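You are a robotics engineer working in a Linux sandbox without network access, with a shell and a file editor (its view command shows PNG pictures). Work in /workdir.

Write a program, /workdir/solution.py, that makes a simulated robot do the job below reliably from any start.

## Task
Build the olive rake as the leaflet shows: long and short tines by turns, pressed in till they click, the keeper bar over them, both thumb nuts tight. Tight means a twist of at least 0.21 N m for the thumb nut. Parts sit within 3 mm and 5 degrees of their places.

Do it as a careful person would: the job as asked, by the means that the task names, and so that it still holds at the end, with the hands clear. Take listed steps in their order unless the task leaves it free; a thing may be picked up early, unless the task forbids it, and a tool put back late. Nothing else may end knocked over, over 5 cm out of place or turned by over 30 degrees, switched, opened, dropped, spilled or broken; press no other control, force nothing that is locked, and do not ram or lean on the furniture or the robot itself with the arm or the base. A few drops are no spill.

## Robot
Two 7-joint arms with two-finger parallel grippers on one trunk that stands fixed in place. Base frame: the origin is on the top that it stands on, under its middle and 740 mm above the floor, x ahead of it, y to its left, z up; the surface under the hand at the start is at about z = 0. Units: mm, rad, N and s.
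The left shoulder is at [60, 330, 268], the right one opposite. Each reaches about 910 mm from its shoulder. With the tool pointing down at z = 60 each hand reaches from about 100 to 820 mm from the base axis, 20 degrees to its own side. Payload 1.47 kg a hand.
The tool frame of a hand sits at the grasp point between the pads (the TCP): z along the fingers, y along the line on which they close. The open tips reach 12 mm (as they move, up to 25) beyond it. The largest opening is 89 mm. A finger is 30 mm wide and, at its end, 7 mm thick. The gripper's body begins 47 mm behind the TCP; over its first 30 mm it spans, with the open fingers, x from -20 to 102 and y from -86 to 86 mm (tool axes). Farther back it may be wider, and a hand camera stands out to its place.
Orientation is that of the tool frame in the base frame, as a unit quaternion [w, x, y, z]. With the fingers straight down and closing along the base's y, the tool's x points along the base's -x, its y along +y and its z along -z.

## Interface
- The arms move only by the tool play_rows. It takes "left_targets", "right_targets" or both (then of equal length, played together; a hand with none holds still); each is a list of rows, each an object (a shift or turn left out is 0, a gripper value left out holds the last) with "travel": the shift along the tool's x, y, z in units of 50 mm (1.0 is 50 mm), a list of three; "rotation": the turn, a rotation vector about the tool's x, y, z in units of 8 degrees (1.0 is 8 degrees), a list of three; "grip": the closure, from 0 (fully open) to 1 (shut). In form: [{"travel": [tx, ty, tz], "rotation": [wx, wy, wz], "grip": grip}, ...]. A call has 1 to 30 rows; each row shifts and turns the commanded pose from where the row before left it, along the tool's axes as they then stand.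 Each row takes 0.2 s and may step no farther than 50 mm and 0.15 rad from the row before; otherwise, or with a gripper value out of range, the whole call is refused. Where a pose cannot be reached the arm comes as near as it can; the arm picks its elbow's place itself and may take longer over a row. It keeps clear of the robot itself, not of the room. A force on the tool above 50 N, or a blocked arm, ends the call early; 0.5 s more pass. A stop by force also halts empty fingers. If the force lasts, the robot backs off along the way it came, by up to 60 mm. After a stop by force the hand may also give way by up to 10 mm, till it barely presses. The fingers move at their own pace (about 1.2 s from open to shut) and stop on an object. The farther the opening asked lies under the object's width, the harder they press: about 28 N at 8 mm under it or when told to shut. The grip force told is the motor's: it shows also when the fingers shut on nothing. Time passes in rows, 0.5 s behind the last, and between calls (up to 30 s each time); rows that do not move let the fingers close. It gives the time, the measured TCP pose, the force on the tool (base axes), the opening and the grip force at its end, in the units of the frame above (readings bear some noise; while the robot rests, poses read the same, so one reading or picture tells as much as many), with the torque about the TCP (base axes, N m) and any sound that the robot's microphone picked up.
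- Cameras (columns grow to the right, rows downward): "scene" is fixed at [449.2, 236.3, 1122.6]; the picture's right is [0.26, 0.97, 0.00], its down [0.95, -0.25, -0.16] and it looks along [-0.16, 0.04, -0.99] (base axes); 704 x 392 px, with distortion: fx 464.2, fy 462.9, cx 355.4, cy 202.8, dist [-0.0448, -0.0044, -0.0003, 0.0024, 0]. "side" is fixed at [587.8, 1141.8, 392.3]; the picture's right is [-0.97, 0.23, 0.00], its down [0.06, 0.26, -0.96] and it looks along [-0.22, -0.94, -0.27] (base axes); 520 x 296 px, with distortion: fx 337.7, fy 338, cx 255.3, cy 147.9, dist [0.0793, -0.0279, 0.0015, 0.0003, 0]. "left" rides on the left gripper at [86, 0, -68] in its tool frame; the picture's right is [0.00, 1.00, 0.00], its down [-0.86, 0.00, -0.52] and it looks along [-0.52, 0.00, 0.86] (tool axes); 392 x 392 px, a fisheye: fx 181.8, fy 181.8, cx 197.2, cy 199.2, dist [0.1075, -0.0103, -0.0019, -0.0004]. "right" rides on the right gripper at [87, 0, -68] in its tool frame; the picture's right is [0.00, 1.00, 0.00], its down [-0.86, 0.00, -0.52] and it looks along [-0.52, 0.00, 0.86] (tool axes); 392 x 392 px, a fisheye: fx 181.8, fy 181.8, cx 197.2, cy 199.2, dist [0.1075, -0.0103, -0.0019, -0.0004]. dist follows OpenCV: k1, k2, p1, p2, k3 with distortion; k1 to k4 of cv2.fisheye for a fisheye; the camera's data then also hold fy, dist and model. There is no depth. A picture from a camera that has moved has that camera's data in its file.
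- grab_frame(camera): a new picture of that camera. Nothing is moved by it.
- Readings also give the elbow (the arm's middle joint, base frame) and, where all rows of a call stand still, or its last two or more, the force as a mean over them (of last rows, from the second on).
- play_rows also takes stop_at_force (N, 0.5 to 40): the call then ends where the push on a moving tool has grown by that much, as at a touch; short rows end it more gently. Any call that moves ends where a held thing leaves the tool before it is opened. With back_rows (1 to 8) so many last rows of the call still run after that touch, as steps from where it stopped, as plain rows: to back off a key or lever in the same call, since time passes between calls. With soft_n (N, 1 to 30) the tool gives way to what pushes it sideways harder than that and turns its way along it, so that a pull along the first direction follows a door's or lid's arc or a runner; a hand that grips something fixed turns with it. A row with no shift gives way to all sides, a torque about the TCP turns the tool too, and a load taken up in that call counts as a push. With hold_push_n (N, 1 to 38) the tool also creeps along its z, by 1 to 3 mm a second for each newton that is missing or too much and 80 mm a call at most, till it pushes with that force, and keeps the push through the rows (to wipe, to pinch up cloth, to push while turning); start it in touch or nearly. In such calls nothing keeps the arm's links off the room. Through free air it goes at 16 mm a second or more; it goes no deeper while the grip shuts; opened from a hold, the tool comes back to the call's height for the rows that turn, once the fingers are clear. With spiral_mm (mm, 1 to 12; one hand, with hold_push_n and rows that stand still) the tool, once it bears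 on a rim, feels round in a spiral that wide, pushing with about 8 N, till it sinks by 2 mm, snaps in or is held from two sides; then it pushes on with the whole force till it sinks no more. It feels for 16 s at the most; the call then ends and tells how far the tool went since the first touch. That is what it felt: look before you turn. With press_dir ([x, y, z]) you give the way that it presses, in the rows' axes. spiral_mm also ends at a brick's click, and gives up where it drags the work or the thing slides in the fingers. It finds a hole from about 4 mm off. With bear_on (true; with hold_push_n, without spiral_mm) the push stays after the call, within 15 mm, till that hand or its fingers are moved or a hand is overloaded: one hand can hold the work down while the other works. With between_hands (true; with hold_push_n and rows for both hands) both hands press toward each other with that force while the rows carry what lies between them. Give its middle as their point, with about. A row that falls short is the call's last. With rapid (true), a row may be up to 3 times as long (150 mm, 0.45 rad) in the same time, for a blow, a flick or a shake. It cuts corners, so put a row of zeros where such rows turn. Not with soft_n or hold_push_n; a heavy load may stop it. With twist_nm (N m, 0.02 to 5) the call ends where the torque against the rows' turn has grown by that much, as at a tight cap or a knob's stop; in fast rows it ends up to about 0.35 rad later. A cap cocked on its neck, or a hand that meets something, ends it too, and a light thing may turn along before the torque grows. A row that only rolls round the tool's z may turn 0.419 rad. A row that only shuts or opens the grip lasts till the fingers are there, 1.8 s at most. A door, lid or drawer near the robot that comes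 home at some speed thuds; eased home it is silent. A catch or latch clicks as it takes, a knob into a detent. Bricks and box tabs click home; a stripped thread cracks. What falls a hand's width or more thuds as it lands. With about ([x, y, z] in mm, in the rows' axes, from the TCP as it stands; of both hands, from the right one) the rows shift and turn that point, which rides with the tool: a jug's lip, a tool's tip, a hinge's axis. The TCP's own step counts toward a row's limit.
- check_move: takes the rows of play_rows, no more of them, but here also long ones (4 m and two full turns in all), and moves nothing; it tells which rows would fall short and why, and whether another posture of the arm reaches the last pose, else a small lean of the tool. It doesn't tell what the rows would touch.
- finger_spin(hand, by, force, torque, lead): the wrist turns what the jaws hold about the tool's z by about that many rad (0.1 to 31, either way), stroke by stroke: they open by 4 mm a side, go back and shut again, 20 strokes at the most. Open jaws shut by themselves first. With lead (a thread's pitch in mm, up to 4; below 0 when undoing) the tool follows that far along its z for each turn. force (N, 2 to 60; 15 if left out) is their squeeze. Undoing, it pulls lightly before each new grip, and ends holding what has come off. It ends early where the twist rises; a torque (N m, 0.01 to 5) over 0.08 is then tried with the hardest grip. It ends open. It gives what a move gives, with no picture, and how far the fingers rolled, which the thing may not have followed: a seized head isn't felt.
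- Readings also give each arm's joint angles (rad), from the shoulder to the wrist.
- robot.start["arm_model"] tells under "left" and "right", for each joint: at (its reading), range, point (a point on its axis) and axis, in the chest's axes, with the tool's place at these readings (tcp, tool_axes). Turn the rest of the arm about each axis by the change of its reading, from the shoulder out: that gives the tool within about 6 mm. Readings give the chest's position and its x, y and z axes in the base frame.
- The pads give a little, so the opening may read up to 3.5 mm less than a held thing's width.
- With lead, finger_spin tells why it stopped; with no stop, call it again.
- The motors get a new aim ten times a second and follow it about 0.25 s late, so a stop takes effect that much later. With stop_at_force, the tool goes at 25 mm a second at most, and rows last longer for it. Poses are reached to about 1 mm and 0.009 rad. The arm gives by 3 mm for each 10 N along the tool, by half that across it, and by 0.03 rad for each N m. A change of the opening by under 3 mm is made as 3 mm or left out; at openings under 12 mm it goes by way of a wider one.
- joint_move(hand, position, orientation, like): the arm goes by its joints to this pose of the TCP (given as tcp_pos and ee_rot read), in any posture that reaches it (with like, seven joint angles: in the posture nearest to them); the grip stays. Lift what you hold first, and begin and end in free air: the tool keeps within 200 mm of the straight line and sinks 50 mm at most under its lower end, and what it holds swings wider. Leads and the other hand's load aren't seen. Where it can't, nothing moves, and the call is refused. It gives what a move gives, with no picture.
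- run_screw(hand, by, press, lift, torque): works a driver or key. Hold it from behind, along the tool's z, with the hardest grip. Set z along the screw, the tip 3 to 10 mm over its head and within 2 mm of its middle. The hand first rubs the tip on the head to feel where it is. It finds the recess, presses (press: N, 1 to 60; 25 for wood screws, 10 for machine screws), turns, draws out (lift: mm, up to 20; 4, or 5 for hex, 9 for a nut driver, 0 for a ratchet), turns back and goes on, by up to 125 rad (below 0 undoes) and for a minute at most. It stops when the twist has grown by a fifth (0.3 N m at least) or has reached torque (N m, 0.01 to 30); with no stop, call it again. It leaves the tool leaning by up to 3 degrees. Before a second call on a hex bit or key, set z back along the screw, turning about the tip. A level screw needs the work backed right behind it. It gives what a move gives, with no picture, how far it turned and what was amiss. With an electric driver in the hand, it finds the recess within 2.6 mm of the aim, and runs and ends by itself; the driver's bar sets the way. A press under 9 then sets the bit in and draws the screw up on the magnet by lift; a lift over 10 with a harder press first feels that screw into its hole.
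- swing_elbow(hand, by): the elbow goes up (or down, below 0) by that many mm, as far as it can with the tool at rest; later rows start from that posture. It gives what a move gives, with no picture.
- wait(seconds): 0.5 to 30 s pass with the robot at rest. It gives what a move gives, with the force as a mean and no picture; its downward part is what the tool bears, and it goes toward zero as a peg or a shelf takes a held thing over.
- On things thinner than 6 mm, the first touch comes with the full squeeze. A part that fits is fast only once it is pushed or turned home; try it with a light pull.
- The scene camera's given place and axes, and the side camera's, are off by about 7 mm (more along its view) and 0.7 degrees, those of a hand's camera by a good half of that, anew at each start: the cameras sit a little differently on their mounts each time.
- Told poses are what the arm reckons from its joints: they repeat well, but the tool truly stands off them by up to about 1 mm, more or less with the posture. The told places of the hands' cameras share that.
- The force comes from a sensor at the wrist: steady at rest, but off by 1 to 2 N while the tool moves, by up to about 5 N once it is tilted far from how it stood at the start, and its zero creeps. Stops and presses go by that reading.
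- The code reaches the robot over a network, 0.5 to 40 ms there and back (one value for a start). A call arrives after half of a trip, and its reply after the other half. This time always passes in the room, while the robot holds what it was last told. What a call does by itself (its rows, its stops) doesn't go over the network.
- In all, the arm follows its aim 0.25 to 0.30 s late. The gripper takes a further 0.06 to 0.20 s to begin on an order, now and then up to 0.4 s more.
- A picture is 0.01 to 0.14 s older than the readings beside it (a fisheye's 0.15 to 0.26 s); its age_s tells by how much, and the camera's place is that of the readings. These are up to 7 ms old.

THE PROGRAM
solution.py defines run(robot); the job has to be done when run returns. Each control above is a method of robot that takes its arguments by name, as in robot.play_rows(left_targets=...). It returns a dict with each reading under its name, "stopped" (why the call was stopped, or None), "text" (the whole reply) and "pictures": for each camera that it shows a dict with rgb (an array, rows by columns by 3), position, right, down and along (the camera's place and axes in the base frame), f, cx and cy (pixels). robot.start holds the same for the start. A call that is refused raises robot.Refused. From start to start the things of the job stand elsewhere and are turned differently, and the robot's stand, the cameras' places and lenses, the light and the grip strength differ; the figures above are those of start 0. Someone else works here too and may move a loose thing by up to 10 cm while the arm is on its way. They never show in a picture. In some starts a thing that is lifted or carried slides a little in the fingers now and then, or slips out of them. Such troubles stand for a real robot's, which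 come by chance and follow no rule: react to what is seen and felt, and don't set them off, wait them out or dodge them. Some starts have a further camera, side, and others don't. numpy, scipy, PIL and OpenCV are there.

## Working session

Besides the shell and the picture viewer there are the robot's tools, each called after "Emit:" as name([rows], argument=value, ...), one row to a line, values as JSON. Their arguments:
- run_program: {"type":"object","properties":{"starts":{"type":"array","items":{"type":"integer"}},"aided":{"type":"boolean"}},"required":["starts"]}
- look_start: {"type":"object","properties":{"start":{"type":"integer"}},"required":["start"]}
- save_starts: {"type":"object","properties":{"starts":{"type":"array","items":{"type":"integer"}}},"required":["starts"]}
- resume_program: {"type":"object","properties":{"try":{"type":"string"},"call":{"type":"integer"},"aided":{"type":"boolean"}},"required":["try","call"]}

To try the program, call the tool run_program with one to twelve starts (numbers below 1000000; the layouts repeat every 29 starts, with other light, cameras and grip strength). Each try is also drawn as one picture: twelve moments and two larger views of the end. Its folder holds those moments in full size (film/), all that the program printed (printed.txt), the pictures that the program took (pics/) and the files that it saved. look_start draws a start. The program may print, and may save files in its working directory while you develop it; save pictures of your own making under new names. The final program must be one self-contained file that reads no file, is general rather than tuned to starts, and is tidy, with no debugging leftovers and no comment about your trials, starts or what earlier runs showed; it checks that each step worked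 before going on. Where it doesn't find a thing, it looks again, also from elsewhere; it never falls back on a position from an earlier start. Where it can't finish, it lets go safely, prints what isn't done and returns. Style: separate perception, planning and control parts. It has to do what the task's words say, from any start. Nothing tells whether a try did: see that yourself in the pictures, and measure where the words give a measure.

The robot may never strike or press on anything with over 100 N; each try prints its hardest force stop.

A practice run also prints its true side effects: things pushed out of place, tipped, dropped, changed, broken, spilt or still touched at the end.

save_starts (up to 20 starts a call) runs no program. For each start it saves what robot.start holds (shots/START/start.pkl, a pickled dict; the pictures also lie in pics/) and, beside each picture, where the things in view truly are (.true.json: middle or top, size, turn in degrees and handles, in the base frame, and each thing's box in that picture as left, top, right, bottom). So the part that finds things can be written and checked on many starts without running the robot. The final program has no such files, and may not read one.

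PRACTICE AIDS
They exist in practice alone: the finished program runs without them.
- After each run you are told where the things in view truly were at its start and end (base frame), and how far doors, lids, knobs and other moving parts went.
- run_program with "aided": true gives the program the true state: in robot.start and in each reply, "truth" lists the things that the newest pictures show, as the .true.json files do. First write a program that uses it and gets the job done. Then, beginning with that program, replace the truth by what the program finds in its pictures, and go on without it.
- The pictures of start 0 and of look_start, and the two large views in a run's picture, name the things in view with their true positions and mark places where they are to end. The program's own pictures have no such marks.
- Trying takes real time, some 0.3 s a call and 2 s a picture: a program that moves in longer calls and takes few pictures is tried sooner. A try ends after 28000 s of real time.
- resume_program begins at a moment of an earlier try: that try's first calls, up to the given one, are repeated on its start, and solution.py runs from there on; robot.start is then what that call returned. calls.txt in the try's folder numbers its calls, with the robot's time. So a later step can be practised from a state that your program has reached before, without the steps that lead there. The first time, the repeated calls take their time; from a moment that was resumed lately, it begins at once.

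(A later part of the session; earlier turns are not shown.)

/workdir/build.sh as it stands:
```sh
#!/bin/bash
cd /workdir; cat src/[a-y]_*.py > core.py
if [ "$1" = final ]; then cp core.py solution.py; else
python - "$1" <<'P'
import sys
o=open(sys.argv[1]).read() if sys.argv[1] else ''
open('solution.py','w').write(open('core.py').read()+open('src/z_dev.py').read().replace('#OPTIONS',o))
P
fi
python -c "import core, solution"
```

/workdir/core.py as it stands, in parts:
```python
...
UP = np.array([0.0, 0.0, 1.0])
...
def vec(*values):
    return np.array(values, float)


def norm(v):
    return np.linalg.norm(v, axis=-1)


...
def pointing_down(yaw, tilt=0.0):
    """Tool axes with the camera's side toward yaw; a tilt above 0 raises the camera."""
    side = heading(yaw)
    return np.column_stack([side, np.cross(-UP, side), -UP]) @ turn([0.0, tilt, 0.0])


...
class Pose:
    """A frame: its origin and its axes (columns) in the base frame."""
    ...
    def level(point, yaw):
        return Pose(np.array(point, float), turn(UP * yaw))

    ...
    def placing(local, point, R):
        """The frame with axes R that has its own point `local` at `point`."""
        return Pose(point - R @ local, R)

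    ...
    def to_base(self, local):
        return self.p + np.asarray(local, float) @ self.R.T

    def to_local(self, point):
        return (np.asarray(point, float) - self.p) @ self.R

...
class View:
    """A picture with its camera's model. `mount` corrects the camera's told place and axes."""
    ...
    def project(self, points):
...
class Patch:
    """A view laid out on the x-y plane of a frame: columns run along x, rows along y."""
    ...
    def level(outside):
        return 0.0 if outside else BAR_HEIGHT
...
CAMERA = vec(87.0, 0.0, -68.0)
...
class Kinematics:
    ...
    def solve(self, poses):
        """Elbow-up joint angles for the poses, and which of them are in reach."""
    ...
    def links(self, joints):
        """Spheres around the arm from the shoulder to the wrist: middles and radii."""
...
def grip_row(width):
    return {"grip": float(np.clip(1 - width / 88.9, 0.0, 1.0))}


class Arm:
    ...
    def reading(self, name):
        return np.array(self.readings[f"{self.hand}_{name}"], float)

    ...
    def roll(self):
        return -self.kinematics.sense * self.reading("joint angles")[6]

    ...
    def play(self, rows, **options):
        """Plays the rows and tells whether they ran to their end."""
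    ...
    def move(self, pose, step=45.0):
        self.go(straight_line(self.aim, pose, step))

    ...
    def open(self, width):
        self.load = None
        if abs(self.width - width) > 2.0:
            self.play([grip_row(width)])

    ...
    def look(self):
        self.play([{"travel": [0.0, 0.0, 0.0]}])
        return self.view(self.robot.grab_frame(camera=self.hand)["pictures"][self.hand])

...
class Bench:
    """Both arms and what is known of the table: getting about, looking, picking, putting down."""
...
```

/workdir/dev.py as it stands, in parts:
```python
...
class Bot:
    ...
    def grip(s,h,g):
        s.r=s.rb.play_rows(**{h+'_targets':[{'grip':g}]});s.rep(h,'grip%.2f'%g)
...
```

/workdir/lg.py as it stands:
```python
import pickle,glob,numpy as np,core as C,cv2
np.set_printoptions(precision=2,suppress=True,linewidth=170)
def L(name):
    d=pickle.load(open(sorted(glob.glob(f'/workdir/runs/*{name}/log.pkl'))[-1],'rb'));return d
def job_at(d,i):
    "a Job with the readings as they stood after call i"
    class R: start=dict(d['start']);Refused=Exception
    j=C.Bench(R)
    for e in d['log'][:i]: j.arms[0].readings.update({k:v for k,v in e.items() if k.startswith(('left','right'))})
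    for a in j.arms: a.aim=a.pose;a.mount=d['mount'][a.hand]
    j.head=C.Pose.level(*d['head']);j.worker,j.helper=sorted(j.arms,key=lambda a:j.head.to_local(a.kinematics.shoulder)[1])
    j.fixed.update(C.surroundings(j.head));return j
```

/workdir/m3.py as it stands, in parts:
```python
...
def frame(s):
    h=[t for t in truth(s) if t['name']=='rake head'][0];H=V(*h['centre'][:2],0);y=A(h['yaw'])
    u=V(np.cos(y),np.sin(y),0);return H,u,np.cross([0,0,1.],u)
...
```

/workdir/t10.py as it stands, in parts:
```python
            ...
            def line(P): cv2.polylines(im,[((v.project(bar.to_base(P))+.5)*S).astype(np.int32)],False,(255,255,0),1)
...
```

View /workdir/runs/026_start18/film.png

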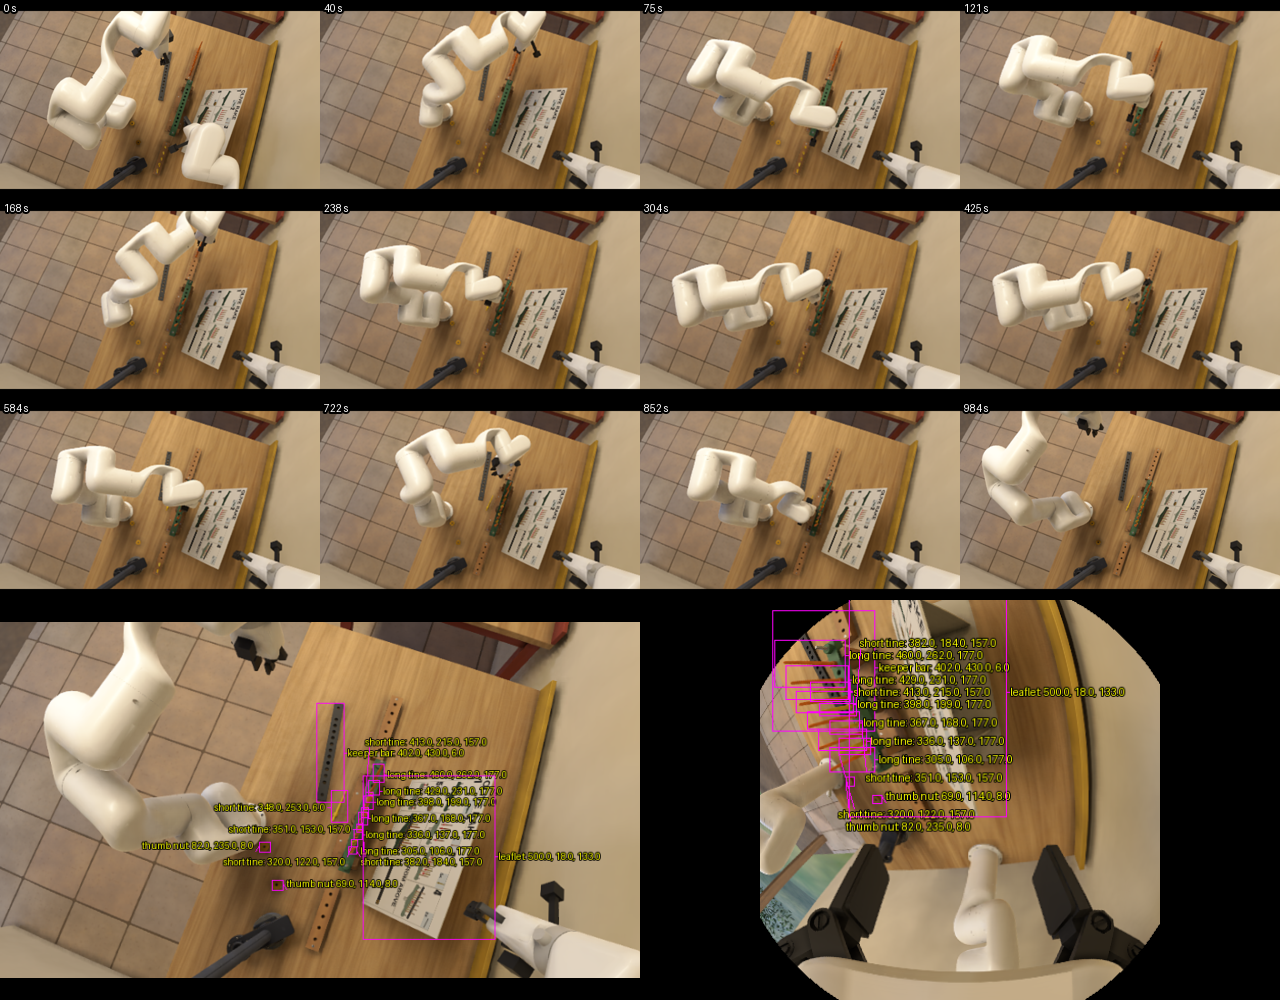

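```bash
cd /workdir; cat > x_grip.py <<'P'
def EXPERIMENT(robot):
    bench = Bench(robot)
    left, right = bench.arms
    def jm(arm, P):
        q = np.roll(Rotation.from_matrix(P.R).as_quat(), 1)
        arm.readings.update(robot.joint_move(hand=arm.hand, position=P.p.tolist(), orientation=q.tolist())); arm.aim = arm.pose
    bench.head = Pose.level([382, 184, 0], -0.785)
    right.open(10.0)
    jm(right, Pose(vec(380, -120, 400), pointing_down(0.0)))
    jm(left, Pose(vec(380, 140, 380), pointing_down(np.pi / 2)))
    R = np.column_stack([vec(0, 0, 1), vec(1, 0, 0), vec(0, 1, 0)])
    jm(right, Pose.placing(CAMERA, vec(380, -60, 440), R))
    right.move(Pose.placing(CAMERA, vec(380, -15, 440), R))
    for w in (88.9, 50, 42, 32, 22, 14, 0):
        left.play([grip_row(w)]); right.look()
    left.play([grip_row(22)])
    right.move(Pose.placing(CAMERA, vec(380, -50, 450), R))
    left.move(Pose(left.aim.p, pointing_down(np.pi))); right.look()
    left.move(Pose(left.aim.p - UP * 70, left.aim.R)); right.look()
P
./build.sh x_grip.py
cat > t29.py <<'P'
# overlay the fixed model on a logged picture: t29.py run call [scale]
from lg import *
import sys,itertools
d=L(sys.argv[1]);ims=[]
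for c in map(int,sys.argv[2:]):
    j=job_at(d,c);pic=list(d['log'][c-1]['pictures'].values())[0];v=C.View(pic,j.worker.mount);S=3
    im=cv2.resize(np.ascontiguousarray(pic['rgb'][:,:,::-1]),None,fx=S,fy=S,interpolation=cv2.INTER_CUBIC)
    for k,t in j.fixed.items():
        if isinstance(t,C.Box) and k.startswith(('head','jig')) and 'neck' not in k:
            cs=[np.array(s) for s in itertools.product((-1,1),repeat=3)]
            for a,b in itertools.combinations(cs,2):
                if abs(a-b).sum()==2:
                    p=v.project(t.frame.to_base((a+np.linspace(0,1,20)[:,None]*(b-a))*t.half))
                    cv2.polylines(im,[((p+.5)*S).astype(np.int32)],False,(255,255,0),1)
    ims.append(im[100:900,150:1050])
cv2.imwrite('v/out.png',np.hstack(ims))
P
python - <<'P'
from lg import *
d=L('026_start11')
print([i+1 for i,e in enumerate(d['log'][:140]) if e['call']=='grab_frame'])
P
python t29.py 026_start11 85 97
```

```text
[9, 13, 18, 23, 27, 32, 36, 40, 51, 76, 80, 85, 93, 97, 106, 110, 115, 127, 132, 140]
```

Emit:
run_program(starts=[0], aided=true)

```text
start 0: the program ran to its end; ended at 34 s after 34 calls; force stops 0; side effects: none; picture: runs/027_start0/film.png
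truly, at the start (base frame, mm): keeper bar middle [462.0, 499.0, 6.0], turned -111.0 degrees; long tine middle [661.0, 477.0, 89.0], turned -135.0 degrees; long tine middle [637.0, 453.0, 89.0], turned -135.0 degrees; long tine middle [613.0, 429.0, 89.0], turned -135.0 degrees; long tine middle [589.0, 405.0, 89.0], turned -135.0 degrees; long tine middle [565.0, 381.0, 89.0], turned -135.0 degrees; long tine middle [541.0, 357.0, 89.0], turned -135.0 degrees; short tine middle [204.0, 20.0, 69.0], turned -135.0 degrees; short tine middle [180.0, -4.0, 69.0], turned -135.0 degrees; short tine middle [156.0, -28.0, 69.0], turned -135.0 degrees; short tine middle [132.0, -52.0, 69.0], turned -135.0 degrees; short tine middle [107.0, -76.0, 69.0], turned -135.0 degrees; thumb nut middle [179.0, 355.0, 8.0], turned 128.0 degrees; thumb nut middle [115.0, 111.0, 8.0], turned -156.0 degrees; leaflet middle [547.0, 100.0, 133.0], turned -132.0 degrees; rake head middle [382.0, 184.0, 88.0], turned -135.0 degrees
truly, at the end (base frame, mm): keeper bar middle [462.0, 499.0, 6.0], turned -111.0 degrees; long tine middle [661.0, 477.0, 89.0], turned -135.0 degrees; long tine middle [637.0, 453.0, 89.0], turned -135.0 degrees; long tine middle [613.0, 429.0, 89.0], turned -135.0 degrees; long tine middle [589.0, 405.0, 89.0], turned -135.0 degrees; long tine middle [565.0, 381.0, 89.0], turned -135.0 degrees; long tine middle [541.0, 357.0, 89.0], turned -135.0 degrees; short tine middle [204.0, 20.0, 69.0], turned -135.0 degrees; short tine middle [180.0, -4.0, 69.0], turned -135.0 degrees; short tine middle [156.0, -28.0, 69.0], turned -135.0 degrees; short tine middle [132.0, -52.0, 69.0], turned -135.0 degrees; short tine middle [107.0, -76.0, 69.0], turned -135.0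 degrees; thumb nut middle [179.0, 355.0, 8.0], turned 128.0 degrees; thumb nut middle [115.0, 111.0, 8.0], turned -156.0 degrees; rake head middle [382.0, 184.0, 88.0], turned -135.0 degrees; leaflet middle [547.0, 100.0, 133.0], turned -132.0 degrees
real 31 s, cpu 1 s
```

View /workdir/v/out.png

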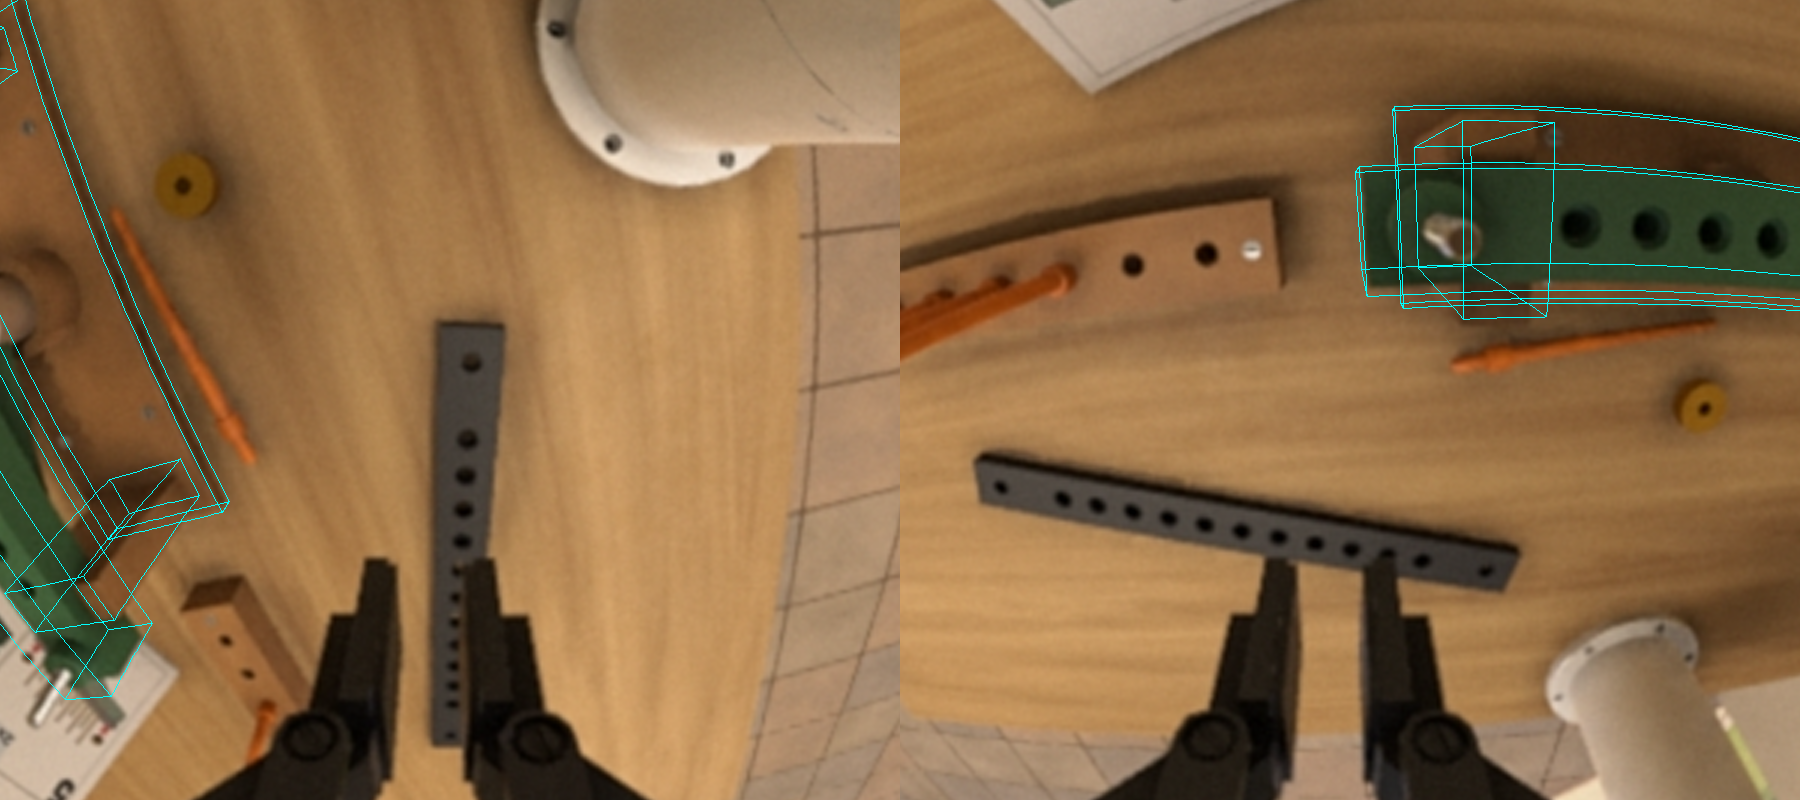

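```bash
cd /workdir; cat > t30.py <<'P'
from lg import *
import sys
d=L('027_start0');ims=[]
calls=[i+1 for i,e in enumerate(d['log']) if e['call']=='grab_frame']
S=3.0
for k in map(int,sys.argv[1:]):
    c=calls[k];j=job_at(d,c);pic=d['log'][c-1]['pictures']['right'];v=C.View(pic);P=j.arms[0].pose
    # columns: tool y (or x), rows: tool z
    R=P.R[:,[1,2,0]] if k<7 else P.R[:,[0,2,1]]
    off=-8 if k<7 else 0
    f=C.Pose(P.to_base([off,0,-80]),R);pa=C.Patch(v,f,110,115,1/S)
    im=(np.clip(pa.rgb/255,0,1)**0.6*255).astype(np.uint8)[:,:,::-1].copy()
    for a in range(-100,101,20):
        x=int((a+110)*S);cv2.line(im,(x,0),(x,im.shape[0]),(0,255,255) if a==0 else (0,160,0),1);cv2.putText(im,str(a),(x+2,12),0,.4,(0,0,255),1)
    for z in range(-180,31,20):
        y=int((z+80+115)*S);cv2.line(im,(0,y),(im.shape[1],y),(0,160,0),1);cv2.putText(im,str(z),(2,y-2),0,.4,(0,0,255),1)
    cv2.putText(im,'w=%.0f'%j.arms[0].width,(500,40),0,.8,(255,0,0),2);ims.append(im)
cv2.imwrite('v/grip.png',np.vstack([np.hstack(ims[i:i+2]) for i in range(0,len(ims),2)]))
P
python t30.py 0 2 4 6
```

```text
(no output)
```

View /workdir/v/grip.png

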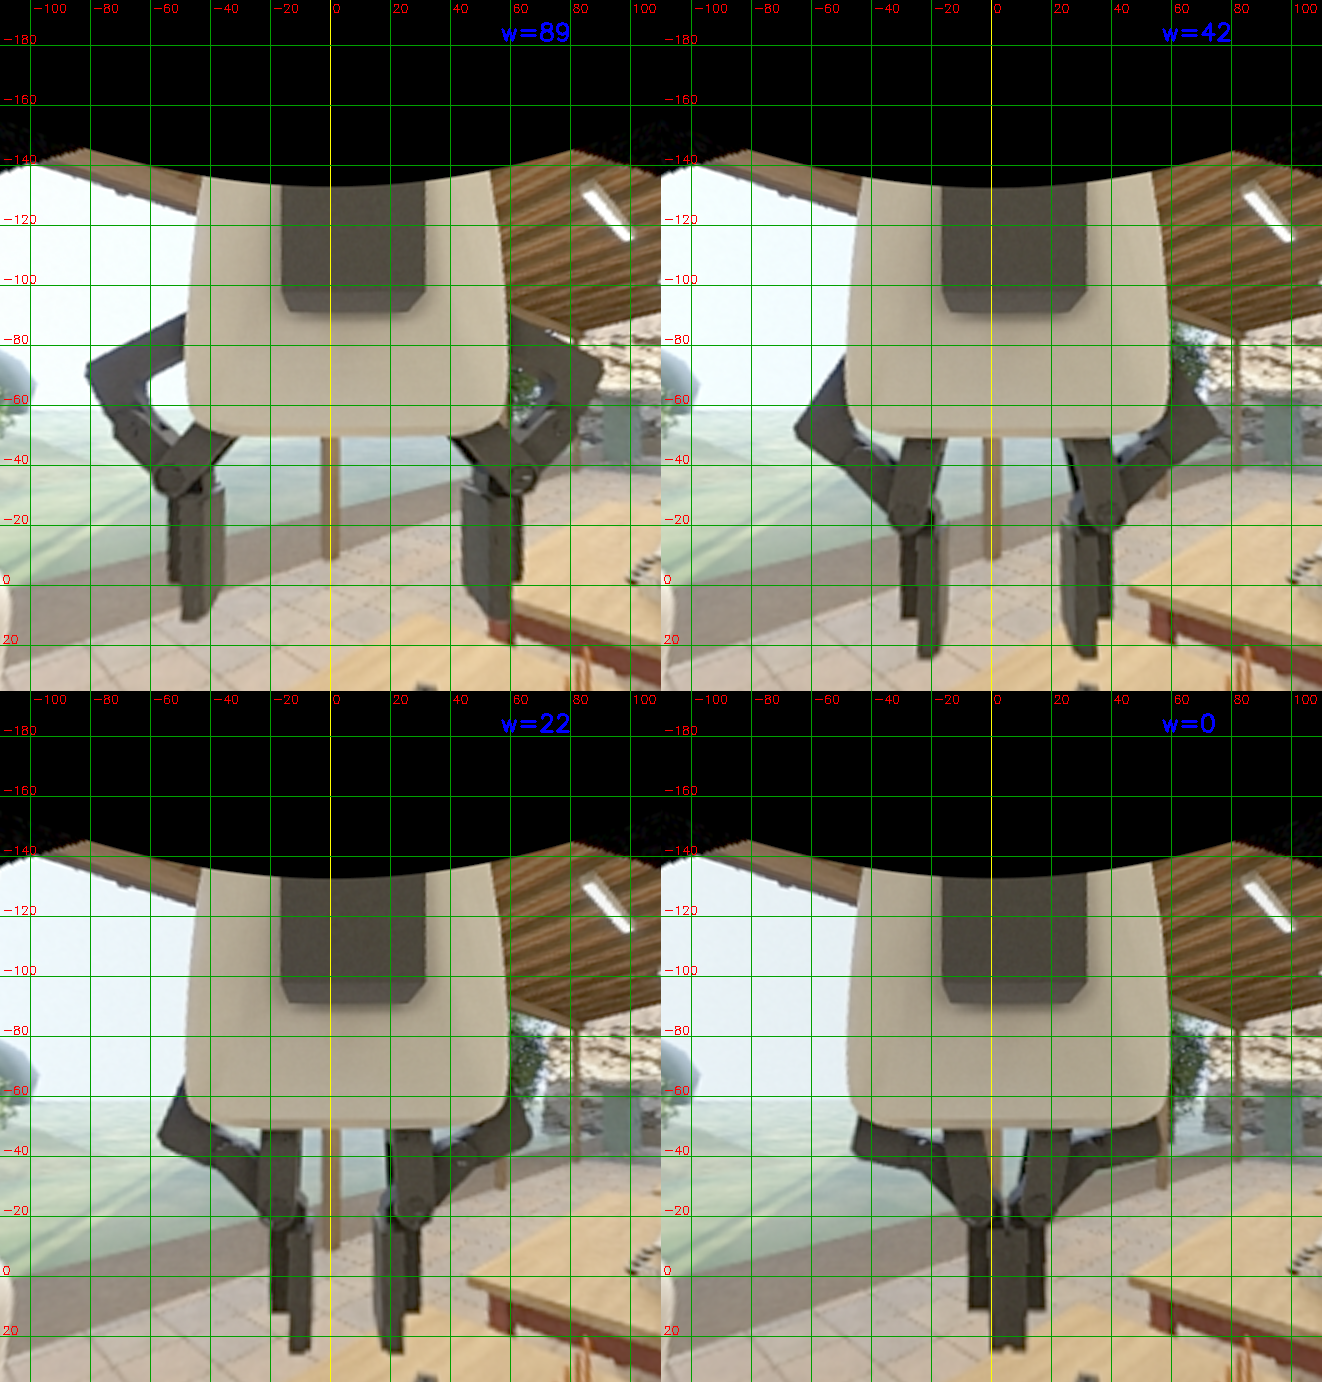

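```bash
cd /workdir; python t30.py 7 8
```

```text
(no output)
```

View /workdir/v/grip.png

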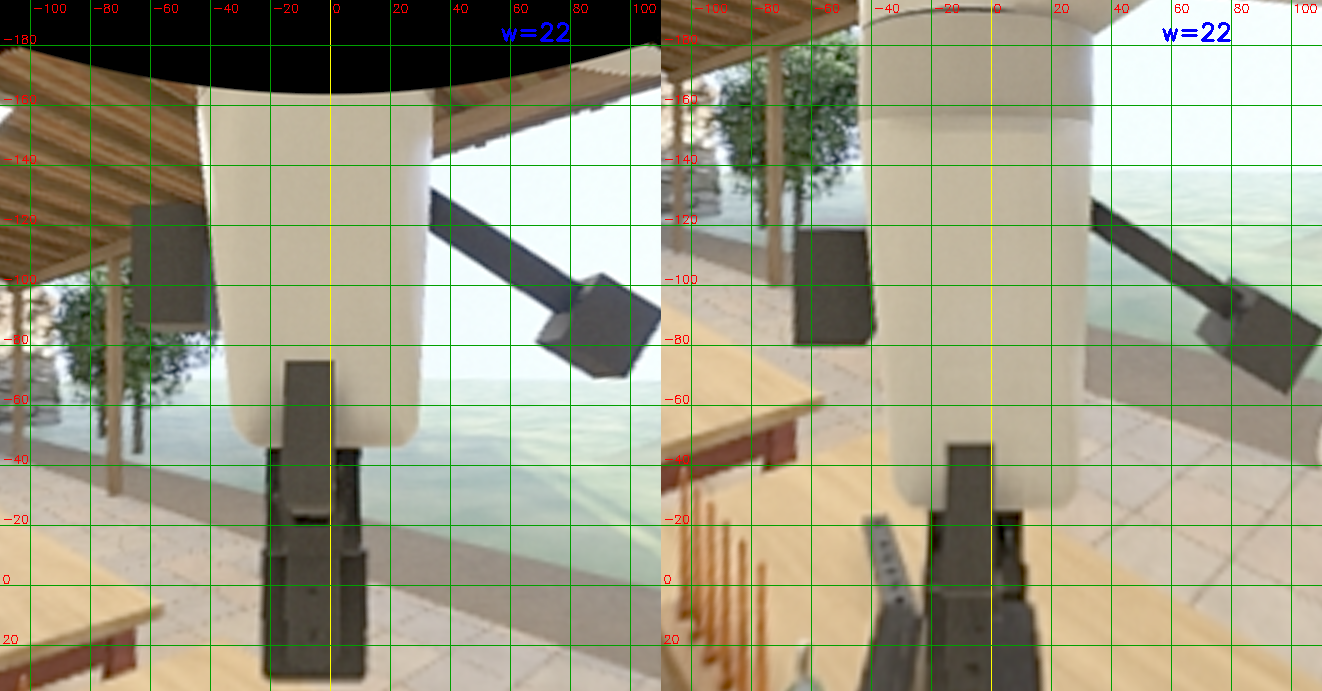

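```bash
cd /workdir; head -12 runs/026_start15/printed.txt | cut -c1-120; python lv.py 026_start15 60 175 | grep -v "look_at" | cut -c1-110
```

```text
75 long tine 2: it slipped out of the fingers
156 long tine 2: the left arm fell short of its aim
213   STOP stopped in row 6 (left hand): the force on the tool passed its limit at 433 N (the reading
213 long tine 2: the left arm was stopped: stopped in row 6 (left hand): the force on the tool passed its limit at 433 N
243   STOP stopped in row 6 (left hand): the force on the tool passed its limit at 123 N (the reading
243 long tine 2: the left arm was stopped: stopped in row 6 (left hand): the force on the tool passed its limit at 123 N
271 long tine 2: the left arm fell short of its aim
414 short tine 1: it slipped out of the fingers
440   STOP stopped in row 9 (left hand): the force on the tool passed its limit at 84 N (the readings
440 short tine 1: the left arm was stopped: stopped in row 9 (left hand): the force on the tool passed its limit at 84 N
474 short tine 1: it did not come between the fingers
502   STOP stopped in row 9 (left hand): the force on the tool passed its limit at 50 N (the readings
61 push_till_click/press_home 1  110.1 3.1 248.2 w 6.5  
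62 push_till_click/press_home 1  109.9 2.9 247.3 w 6.5  HEARD
63 push_till_click/press_home 4  110.1 1.9 247.2 w 6.5  
64 open/press_home 1  110.2 2.1 247.1 w 21.9  
65 move/press_home 2  109.9 -0.5 295.1 w 21.9  
67 go_far/grasp 9  -269.6 -11.1 203.0 w 21.9  
68 feel_down/grasp 9 6.0  -267.9 -11.4 160.0 w 21.9  
69 centre/grasp 1  -269.2 -9.5 159.8 w 21.9  
70 centre/grasp 1  -269.0 -11.1 159.6 w 21.9  
71 shut/grasp 1  -269.0 -11.1 159.6 w 6.5  
72 set_from/<module> 5  -269.2 -10.5 193.3 w 6.5  
74 go_far/carry 26  -189.4 -75.7 192.8 w 0.0 S 
75 open/go_far 1  -189.4 -75.7 192.8 w 14.0  
   > print long tine 2: it slipped out of the fingers
   > fit_fallen_tine (array([-209.5,  -50.5,    7.7]), array([ 0.92, -0.39, -0.03]))
99 open/approach 1  -277.1 -68.6 201.8 w 21.9  
101 go_far/approach 12  -66.2 -111.8 71.8 w 21.9  
102 move/pick 2  -75.2 -108.1 46.1 w 21.9  
103 centre/pick 1  -74.5 -107.0 45.9 w 21.9  
104 centre/pick 1  -76.2 -107.5 46.1 w 21.9  
105 pick/take_fallen 7 5.0  -82.7 -104.2 28.7 w 21.9 S 
106 shut/pick 1  -81.8 -105.0 28.6 w 5.7  
107 pick/take_fallen 3  -81.8 -105.0 36.1 w 5.7  
108 pick/take_fallen 4  -67.0 -111.3 77.8 w 5.7  
110 go_far/stand_up 30  -162.5 -69.7 319.8 w 5.7  
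111 go_far/stand_up 22  -247.0 -33.4 189.9 w 5.7  
112 go_far/stand_up left 200.0  -246.8 -33.2 189.9 w 5.7  
113 centre/feel_in 1  -247.0 -32.1 177.8 w 5.7  
114 feel_down/feel_in 9 4.0  -247.7 -32.0 151.8 w 5.7 S 
115 open/stand_up 1  -247.7 -32.0 151.7 w 21.9  
116 move/stand_up 4  -268.0 -68.5 167.0 w 21.9  
118 go_far/grasp 30  -247.4 -32.4 320.0 w 21.9  
119 go_far/grasp 15  -234.6 -10.6 202.5 w 21.9  
120 feel_down/grasp 9 6.0  -234.0 -10.3 159.3 w 21.9  
121 centre/grasp 1  -235.6 -10.8 160.5 w 21.9  
122 centre/grasp 1  -235.6 -8.8 160.1 w 21.9  
123 shut/grasp 1  -235.4 -8.6 160.0 w 6.5  
124 set_from/<module> 5  -236.1 -8.8 193.3 w 6.5  
126 go_far/carry 24  -61.7 -76.1 193.2 w 0.0 S 
127 open/go_far 1  -61.7 -76.1 193.2 w 14.0  
   > print long tine 2: it slipped out of the fingers
   > fit_fallen_tine (array([-86.3, -75.2,   7.7]), array([ 1.  ,  0.02, -0.03]))
154 open/approach 1  -144.7 -62.4 202.4 w 21.9  
156 go_far/approach 15  58.2 -70.2 79.0 w 21.6  
   > print long tine 2: the left arm fell short of its aim
157 draw_back/free_hand 3  68.5 -71.7 111.5 w 21.9  
```

```bash
cd /workdir; cat > t31.py <<'P'
# t31.py run [from to]: printed notes, fits and the truth of loose parts, by step
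from lg import *
import sys
d=L(sys.argv[1]);H=C.Pose.level(*d['head']);a,b=(map(int,sys.argv[2:4]) if sys.argv[2:] else (0,1e9))
a,b=(int(sys.argv[2]),int(sys.argv[3])) if sys.argv[2:] else (0,1e9)
for n in d['notes']:
    if not a<=n[0]<=b or n[1]=='fit_held_tine': continue
    r=n[2]
    if isinstance(r,str):
        if 'STOP' not in r: print(n[0],r[:80])
        continue
    tr=next((e['truth'] for e in d['log'][:n[0]][::-1] if e.get('truth')),[])
    p=None if r is None else r[0] if isinstance(r,tuple) else r
    key={'fit_fallen_tine':'tine','fit_bar':'bar'}.get(n[1],'nut')
    ref=p if p is not None else n[4]
    if p is not None and key=='tine': ref=p+60*r[1][:,2]
    near=min((t for t in tr if key in t['name']),key=lambda t:C.norm(np.array(t['centre'])-ref),default=None) if ref is not None else None
    print(n[0],'  ',n[1][4:],None if p is None else H.to_local(p).round(),(r[1][:,2]@H.R).round(2) if isinstance(r,tuple) and key!='bar' else '','| true',near and (near['name'][:5],H.to_local(near['centre']).round(),near['tilt']))
P
python t31.py 026_start15 150 830; python lv.py 026_start15 745 795 | grep -v look_at | cut -c1-100
```

```text
153    fallen_tine [-86. -75.   8.] [ 1.    0.02 -0.03] | true ('long ', array([-13., -75.,   5.]), 92)
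156 long tine 2: the left arm fell short of its aim
181    fallen_tine [-86. -76.   8.] [ 1.    0.02 -0.03] | true ('long ', array([-13., -75.,   5.]), 92)
183 long tine 2: the left arm fell short of its aim
211    fallen_tine [-86. -76.   8.] [ 1.    0.02 -0.03] | true ('long ', array([-13., -75.,   5.]), 92)
213 long tine 2: the left arm was stopped: stopped in row 6 (left hand): the force o
241    fallen_tine [-86. -76.   8.] [ 1.    0.02 -0.03] | true ('long ', array([-13., -75.,   5.]), 92)
243 long tine 2: the left arm was stopped: stopped in row 6 (left hand): the force o
269    fallen_tine [-86. -76.   8.] [ 1.    0.02 -0.03] | true ('long ', array([-13., -75.,   5.]), 92)
271 long tine 2: the left arm fell short of its aim
298    fallen_tine [-86. -76.   8.] [ 1.    0.02 -0.03] | true ('long ', array([-13., -75.,   5.]), 92)
300 long tine 2: the left arm fell short of its aim
414 short tine 1: it slipped out of the fingers
437    fallen_tine [-84. -76.   8.] [ 1.    0.01 -0.05] | true ('long ', array([-13., -75.,   5.]), 92)
440 short tine 1: the left arm was stopped: stopped in row 9 (left hand): the force 
465    fallen_tine [-84. -76.   8.] [ 1.    0.02 -0.05] | true ('long ', array([-13., -75.,   5.]), 92)
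474 short tine 1: it did not come between the fingers
500    fallen_tine [-84. -76.   8.] [ 1.    0.02 -0.05] | true ('long ', array([-13., -75.,   5.]), 92)
502 short tine 1: the left arm was stopped: stopped in row 9 (left hand): the force 
526    fallen_tine [-84. -76.   8.] [ 1.    0.02 -0.05] | true ('long ', array([-13., -75.,   5.]), 92)
535 short tine 1: it did not come between the fingers
559    fallen_tine [-84. -76.   8.] [ 1.    0.02 -0.05] | true ('long ', array([-13., -75.,   5.]), 92)
568 short tine 1: it did not come between the fingers
592    fallen_tine [-84. -76.   8.] [ 1.    0.02 -0.05] | true ('long ', array([-13., -75.,   5.]), 92)
594 short tine 1: the left arm was stopped: stopped in row 27 (left hand): the force
625    fallen_tine [-84. -75.   8.] [ 1.    0.02 -0.05] | true ('long ', array([-13., -75.,   5.]), 92)
630 short tine 1: the left arm was stopped: stopped in row 1 (left hand): the force 
692 short tine 4: it slipped out of the fingers
698 short tine 4: it does not stand in its hole
738    fallen_tine [-83. -90.   8.] [ 1.    0.08 -0.05] | true ('long ', array([-12., -86.,   5.]), 92)
808 short tine 4: it does not click
746 go_far/approach 9  31.4 -81.0 70.6 w 21.9  
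747 move/pick 2  21.7 -81.4 45.6 w 21.9  
748 centre/pick 1  22.7 -82.4 45.6 w 21.9  
749 centre/pick 1  22.7 -82.3 45.7 w 21.9  
750 pick/take_fallen 7 5.0  15.7 -81.7 28.9 w 21.9 S 
751 shut/pick 1  15.2 -82.8 28.9 w 6.8  
752 pick/take_fallen 2  14.8 -82.7 37.1 w 6.8  
753 pick/take_fallen 4  32.1 -81.5 78.8 w 6.8  
755 go_far/stand_up 30  -138.7 -50.2 319.8 w 6.8  
756 go_far/stand_up 20  -253.0 -28.7 148.9 w 6.8  
757 go_far/stand_up left 200.0  -253.0 -28.7 149.6 w 6.8  
758 centre/feel_in 1  -252.8 -27.7 138.5 w 6.8  
759 centre/feel_in 1  -251.3 -28.1 137.3 w 6.8  
760 feel_down/feel_in 9 4.0  -251.8 -27.9 132.2 w 6.8 S 
761 feel_in/stand_up 1  -252.2 -28.8 137.8 w 6.8  
762 centre/feel_in 1  -254.1 -29.9 137.7 w 6.8  
763 feel_down/feel_in 9 4.0  -254.2 -29.2 114.5 w 6.8 S 
764 open/stand_up 1  -254.1 -29.2 114.4 w 21.9  
765 move/stand_up 3  -283.9 -59.5 130.3 w 21.9  
767 go_far/grasp 30  -252.4 -27.3 319.7 w 21.9  
768 go_far/grasp 13  -235.9 -10.3 203.0 w 21.9  
769 feel_down/grasp 15 6.0  -235.1 -10.4 129.4 w 21.9  
770 shut/grasp 1  -235.1 -10.4 129.4 w 7.3  
771 set_from/<module> 5  -235.2 -10.7 162.8 w 7.3  
773 go_far/carry 24  43.3 -45.2 288.7 w 7.3  
   > fit_held_tine (array([ 399.2, -138.9,  117.4]), array([-0.,  0., -1.]), np.float64(0.92))
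776 move/carry 3  43.3 -0.2 289.5 w 7.3  
777 carry/set_from 2  43.3 -0.2 259.7 w 7.3  
778 centre/feel_in 1  44.1 0.1 245.7 w 7.3  
779 centre/feel_in 1  44.0 -0.1 245.2 w 7.3  
780 feel_down/feel_in 9 4.0  43.5 0.1 217.3 w 7.3 S 
781 push_till_click/press_home 2  43.3 0.6 217.3 w 7.3  
782 push_till_click/press_home 1  42.8 1.0 217.2 w 7.3  
783 push_till_click/press_home 1  42.7 1.6 217.1 w 7.3  
784 push_till_click/press_home 1  42.3 2.0 217.0 w 7.3  
785 push_till_click/press_home 1  42.3 2.2 217.0 w 7.3  
786 push_till_click/press_home 1  41.9 2.1 216.9 w 7.3  
787 push_till_click/press_home 1  42.0 3.0 216.8 w 7.3  
788 push_till_click/press_home 4  41.8 1.7 216.5 w 7.3  
789 open/press_home 1  41.7 3.2 216.7 w 21.9  
790 move/press_home 3  43.4 -0.2 294.6 w 21.9  
791 shut/press_on_top 1  43.2 -0.6 294.6 w 0.0  
792 feel_down/press_on_top 16 4.0  43.7 0.6 277.3 w 0.0 S 
   > print   STOP stopped in row 7 (left hand): the force on the tool passed its limit at 92 N (the 
793 push_till_click/press_on_top 2  43.7 1.1 277.3 w 0.0 S 
   > print   STOP stopped in row 2 (left hand): the force on the tool passed its limit at 50 N (the 
794 push_till_click/press_on_top 1  43.5 1.5 276.9 w 0.0  
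795 push_till_click/press_on_top 1  43.3 2.0 276.9 w 0.0  
```

```bash
cd /workdir; python t31.py 026_start12 480 620; python lv.py 026_start12 550 600 | grep -v look_at | cut -c1-100; python - <<'P'
from lg import *
d=L('026_start12');H=C.Pose.level(*d['head']);print(d['fronts'])
for c in (557,561,569,588):
    j=job_at(d,c);a=j.worker;q=a.reading('joint angles');q2=a.kinematics.solve([a.pose])[0][0]
    print(c,q.round(2),q2.round(2))
    for qq in (q,q2):
        l,r=a.kinematics.links(qq[None]);print('  ',H.to_local(l[0][5:]).round().astype(int).tolist())
print(H.to_local([476,-26,133]),np.degrees(H.yaw))
P
```

```text
483 short tine 5: it slipped out of the fingers
513    fallen_tine [ 56. -79.   8.] [-0.99 -0.09 -0.05] | true ('short', array([  1., -84.,   6.]), 93)
551 go_far/stand_up right 200.0  -191.0 -50.9 320.3 w 6.0  
552 go_far/stand_up 4  -234.8 -37.0 320.3 w 6.0  
553 go_far/stand_up right 200.0  -234.6 -37.1 320.1 w 6.0  
554 go_far/stand_up 4  -277.9 -23.8 319.8 w 6.0  
555 go_far/stand_up right 200.0  -277.9 -23.9 319.6 w 6.0  
556 go_far/stand_up 14  -387.3 8.9 235.3 w 6.0  
557 go_far/stand_up right 200.0  -387.0 9.1 235.5 w 6.0  
558 go_far/stand_up 4  -387.1 8.6 150.7 w 6.0  
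559 go_far/stand_up right 200.0  -386.7 8.6 150.4 w 6.0  
560 centre/feel_in 1  -386.6 7.5 138.2 w 6.0  
561 feel_down/feel_in 9 4.0  -386.3 11.2 134.1 w 6.0 S 
   > print   STOP stopped in row 4 (right hand): the arm was blocked (forearm on something outside);
562 feel_in/stand_up 1  -386.7 10.6 138.0 w 6.0  
563 centre/feel_in 1  -385.0 8.0 138.9 w 6.0  
564 centre/feel_in 1  -385.8 7.3 139.0 w 6.0  
565 feel_down/feel_in 9 4.0  -385.2 9.3 130.9 w 6.0 S 
566 feel_in/stand_up 2  -386.0 7.2 138.4 w 6.0  
567 centre/feel_in 1  -388.6 4.5 139.4 w 6.0  
568 centre/feel_in 1  -389.3 3.5 138.0 w 6.0  
569 feel_down/feel_in 9 4.0  -390.4 6.9 135.2 w 6.0 S 
   > print   STOP stopped in row 7 (right hand): the arm was blocked (forearm on something outside);
570 feel_in/stand_up 1  -390.7 6.8 139.6 w 6.0  
571 centre/feel_in 1  -388.1 6.9 138.9 w 6.0  
572 centre/feel_in 1  -389.8 6.4 139.2 w 6.0  
573 feel_down/feel_in 9 4.0  -391.9 8.7 133.1 w 6.0 S 
   > print   STOP stopped in row 8 (right hand): the arm was blocked (forearm on something outside);
574 feel_in/stand_up 1  -391.7 8.5 139.6 w 6.0  
575 centre/feel_in 1  -387.4 1.4 139.6 w 6.0  
576 feel_down/feel_in 9 4.0  -387.6 1.7 131.4 w 6.0 S 
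577 feel_in/stand_up 2  -387.9 1.2 140.1 w 6.0  
578 centre/feel_in 1  -391.5 3.1 138.9 w 6.0  
579 centre/feel_in 1  -391.7 3.1 140.1 w 6.0  
580 feel_down/feel_in 9 4.0  -391.7 2.4 131.5 w 6.0 S 
581 feel_in/stand_up 2  -391.6 2.6 140.0 w 6.0  
582 centre/feel_in 1  -389.6 -0.9 139.8 w 6.0  
583 centre/feel_in 1  -388.6 -0.1 139.5 w 6.0  
584 feel_down/feel_in 9 4.0  -389.0 -0.1 131.4 w 6.0 S 
585 feel_in/stand_up 2  -388.8 -0.2 139.9 w 6.0  
586 centre/feel_in 1  -387.9 5.8 139.9 w 6.0  
587 centre/feel_in 1  -388.8 6.6 139.8 w 6.0  
588 feel_down/feel_in 9 4.0  -387.5 9.8 114.8 w 6.0 S 
   > print   STOP stopped in row 9 (right hand): the arm was blocked (forearm on something outside);
589 open/stand_up 1  -387.3 11.3 115.3 w 22.0  
590 move/stand_up 3  -357.5 37.9 132.5 w 22.0  
592 go_far/grasp right 200.0  -357.9 37.8 132.1 w 22.0  
593 go_far/grasp 4  -374.7 20.5 158.4 w 22.0  
594 go_far/grasp right 200.0  -375.3 20.3 157.4 w 22.0  
595 go_far/grasp 4  -392.6 2.5 183.5 w 22.0  
596 go_far/grasp right 200.0  -392.4 3.0 183.8 w 22.0  
597 go_far/grasp 3  -404.5 -9.5 202.0 w 22.0  
598 go_far/grasp right 200.0  -404.7 -9.9 202.6 w 22.0  
599 feel_down/grasp 15 6.0  -405.3 -10.4 128.4 w 22.0  
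600 centre/grasp 1  -404.5 -9.5 130.6 w 22.0  
[275. 245. 210. 125. 105.  90. 105. 430. 430. 345.]
557 [ 3.06 -0.76 -1.87  1.98  0.42  1.4   1.1 ] [0.95 0.33 0.   1.91 0.91 1.78 0.71]
   [[40, -145, 440], [-25, -165, 499], [-40, -87, 440], [-88, -19, 411], [-135, 48, 382], [-159, 111, 314], [-207, 121, 390], [-287, 108, 287], [-235, 112, 320]]
   [[-103, -180, 528], [-192, -195, 528], [-161, -110, 489], [-175, -32, 451], [-188, 46, 412], [-170, 107, 346], [-233, 141, 401], [-287, 108, 287], [-244, 116, 330]]
561 [ 3.05 -1.16 -1.87  2.02  0.02  1.21  1.22] [0.97 0.51 0.   1.94 0.89 1.62 0.55]
   [[77, -115, 333], [33, -117, 412], [-4, -58, 341], [-62, -1, 310], [-121, 57, 279], [-158, 115, 208], [-201, 114, 287], [-287, 108, 189], [-233, 111, 218]]
   [[-114, -137, 498], [-203, -154, 498], [-172, -77, 444], [-185, -9, 391], [-198, 59, 337], [-178, 106, 261], [-244, 149, 306], [-287, 109, 188], [-249, 118, 236]]
569 [ 3.05 -1.14 -1.86  2.04  0.02  1.18  1.22] [0.99 0.49 0.   1.97 0.9  1.6  0.55]
   [[76, -116, 339], [31, -119, 417], [-6, -61, 346], [-65, -5, 315], [-125, 51, 283], [-162, 109, 213], [-206, 107, 291], [-292, 103, 192], [-238, 105, 222]]
   [[-116, -142, 503], [-204, -161, 503], [-174, -84, 449], [-188, -16, 395], [-202, 52, 341], [-183, 99, 265], [-249, 141, 310], [-291, 104, 192], [-253, 112, 240]]
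588 [ 3.06 -1.15 -1.89  2.05 -0.03  1.14  1.21] [0.99 0.5  0.   1.98 0.88 1.53 0.52]
   [[76, -115, 335], [32, -117, 413], [-5, -61, 341], [-65, -5, 307], [-124, 50, 274], [-161, 108, 202], [-206, 104, 279], [-289, 104, 178], [-236, 105, 209]]
   [[-118, -139, 500], [-206, -158, 500], [-176, -82, 444], [-190, -16, 389], [-204, 51, 333], [-185, 96, 256], [-252, 138, 299], [-290, 104, 178], [-254, 111, 228]]
[-44.75 178.58 133.  ] -45.133662265089384
```

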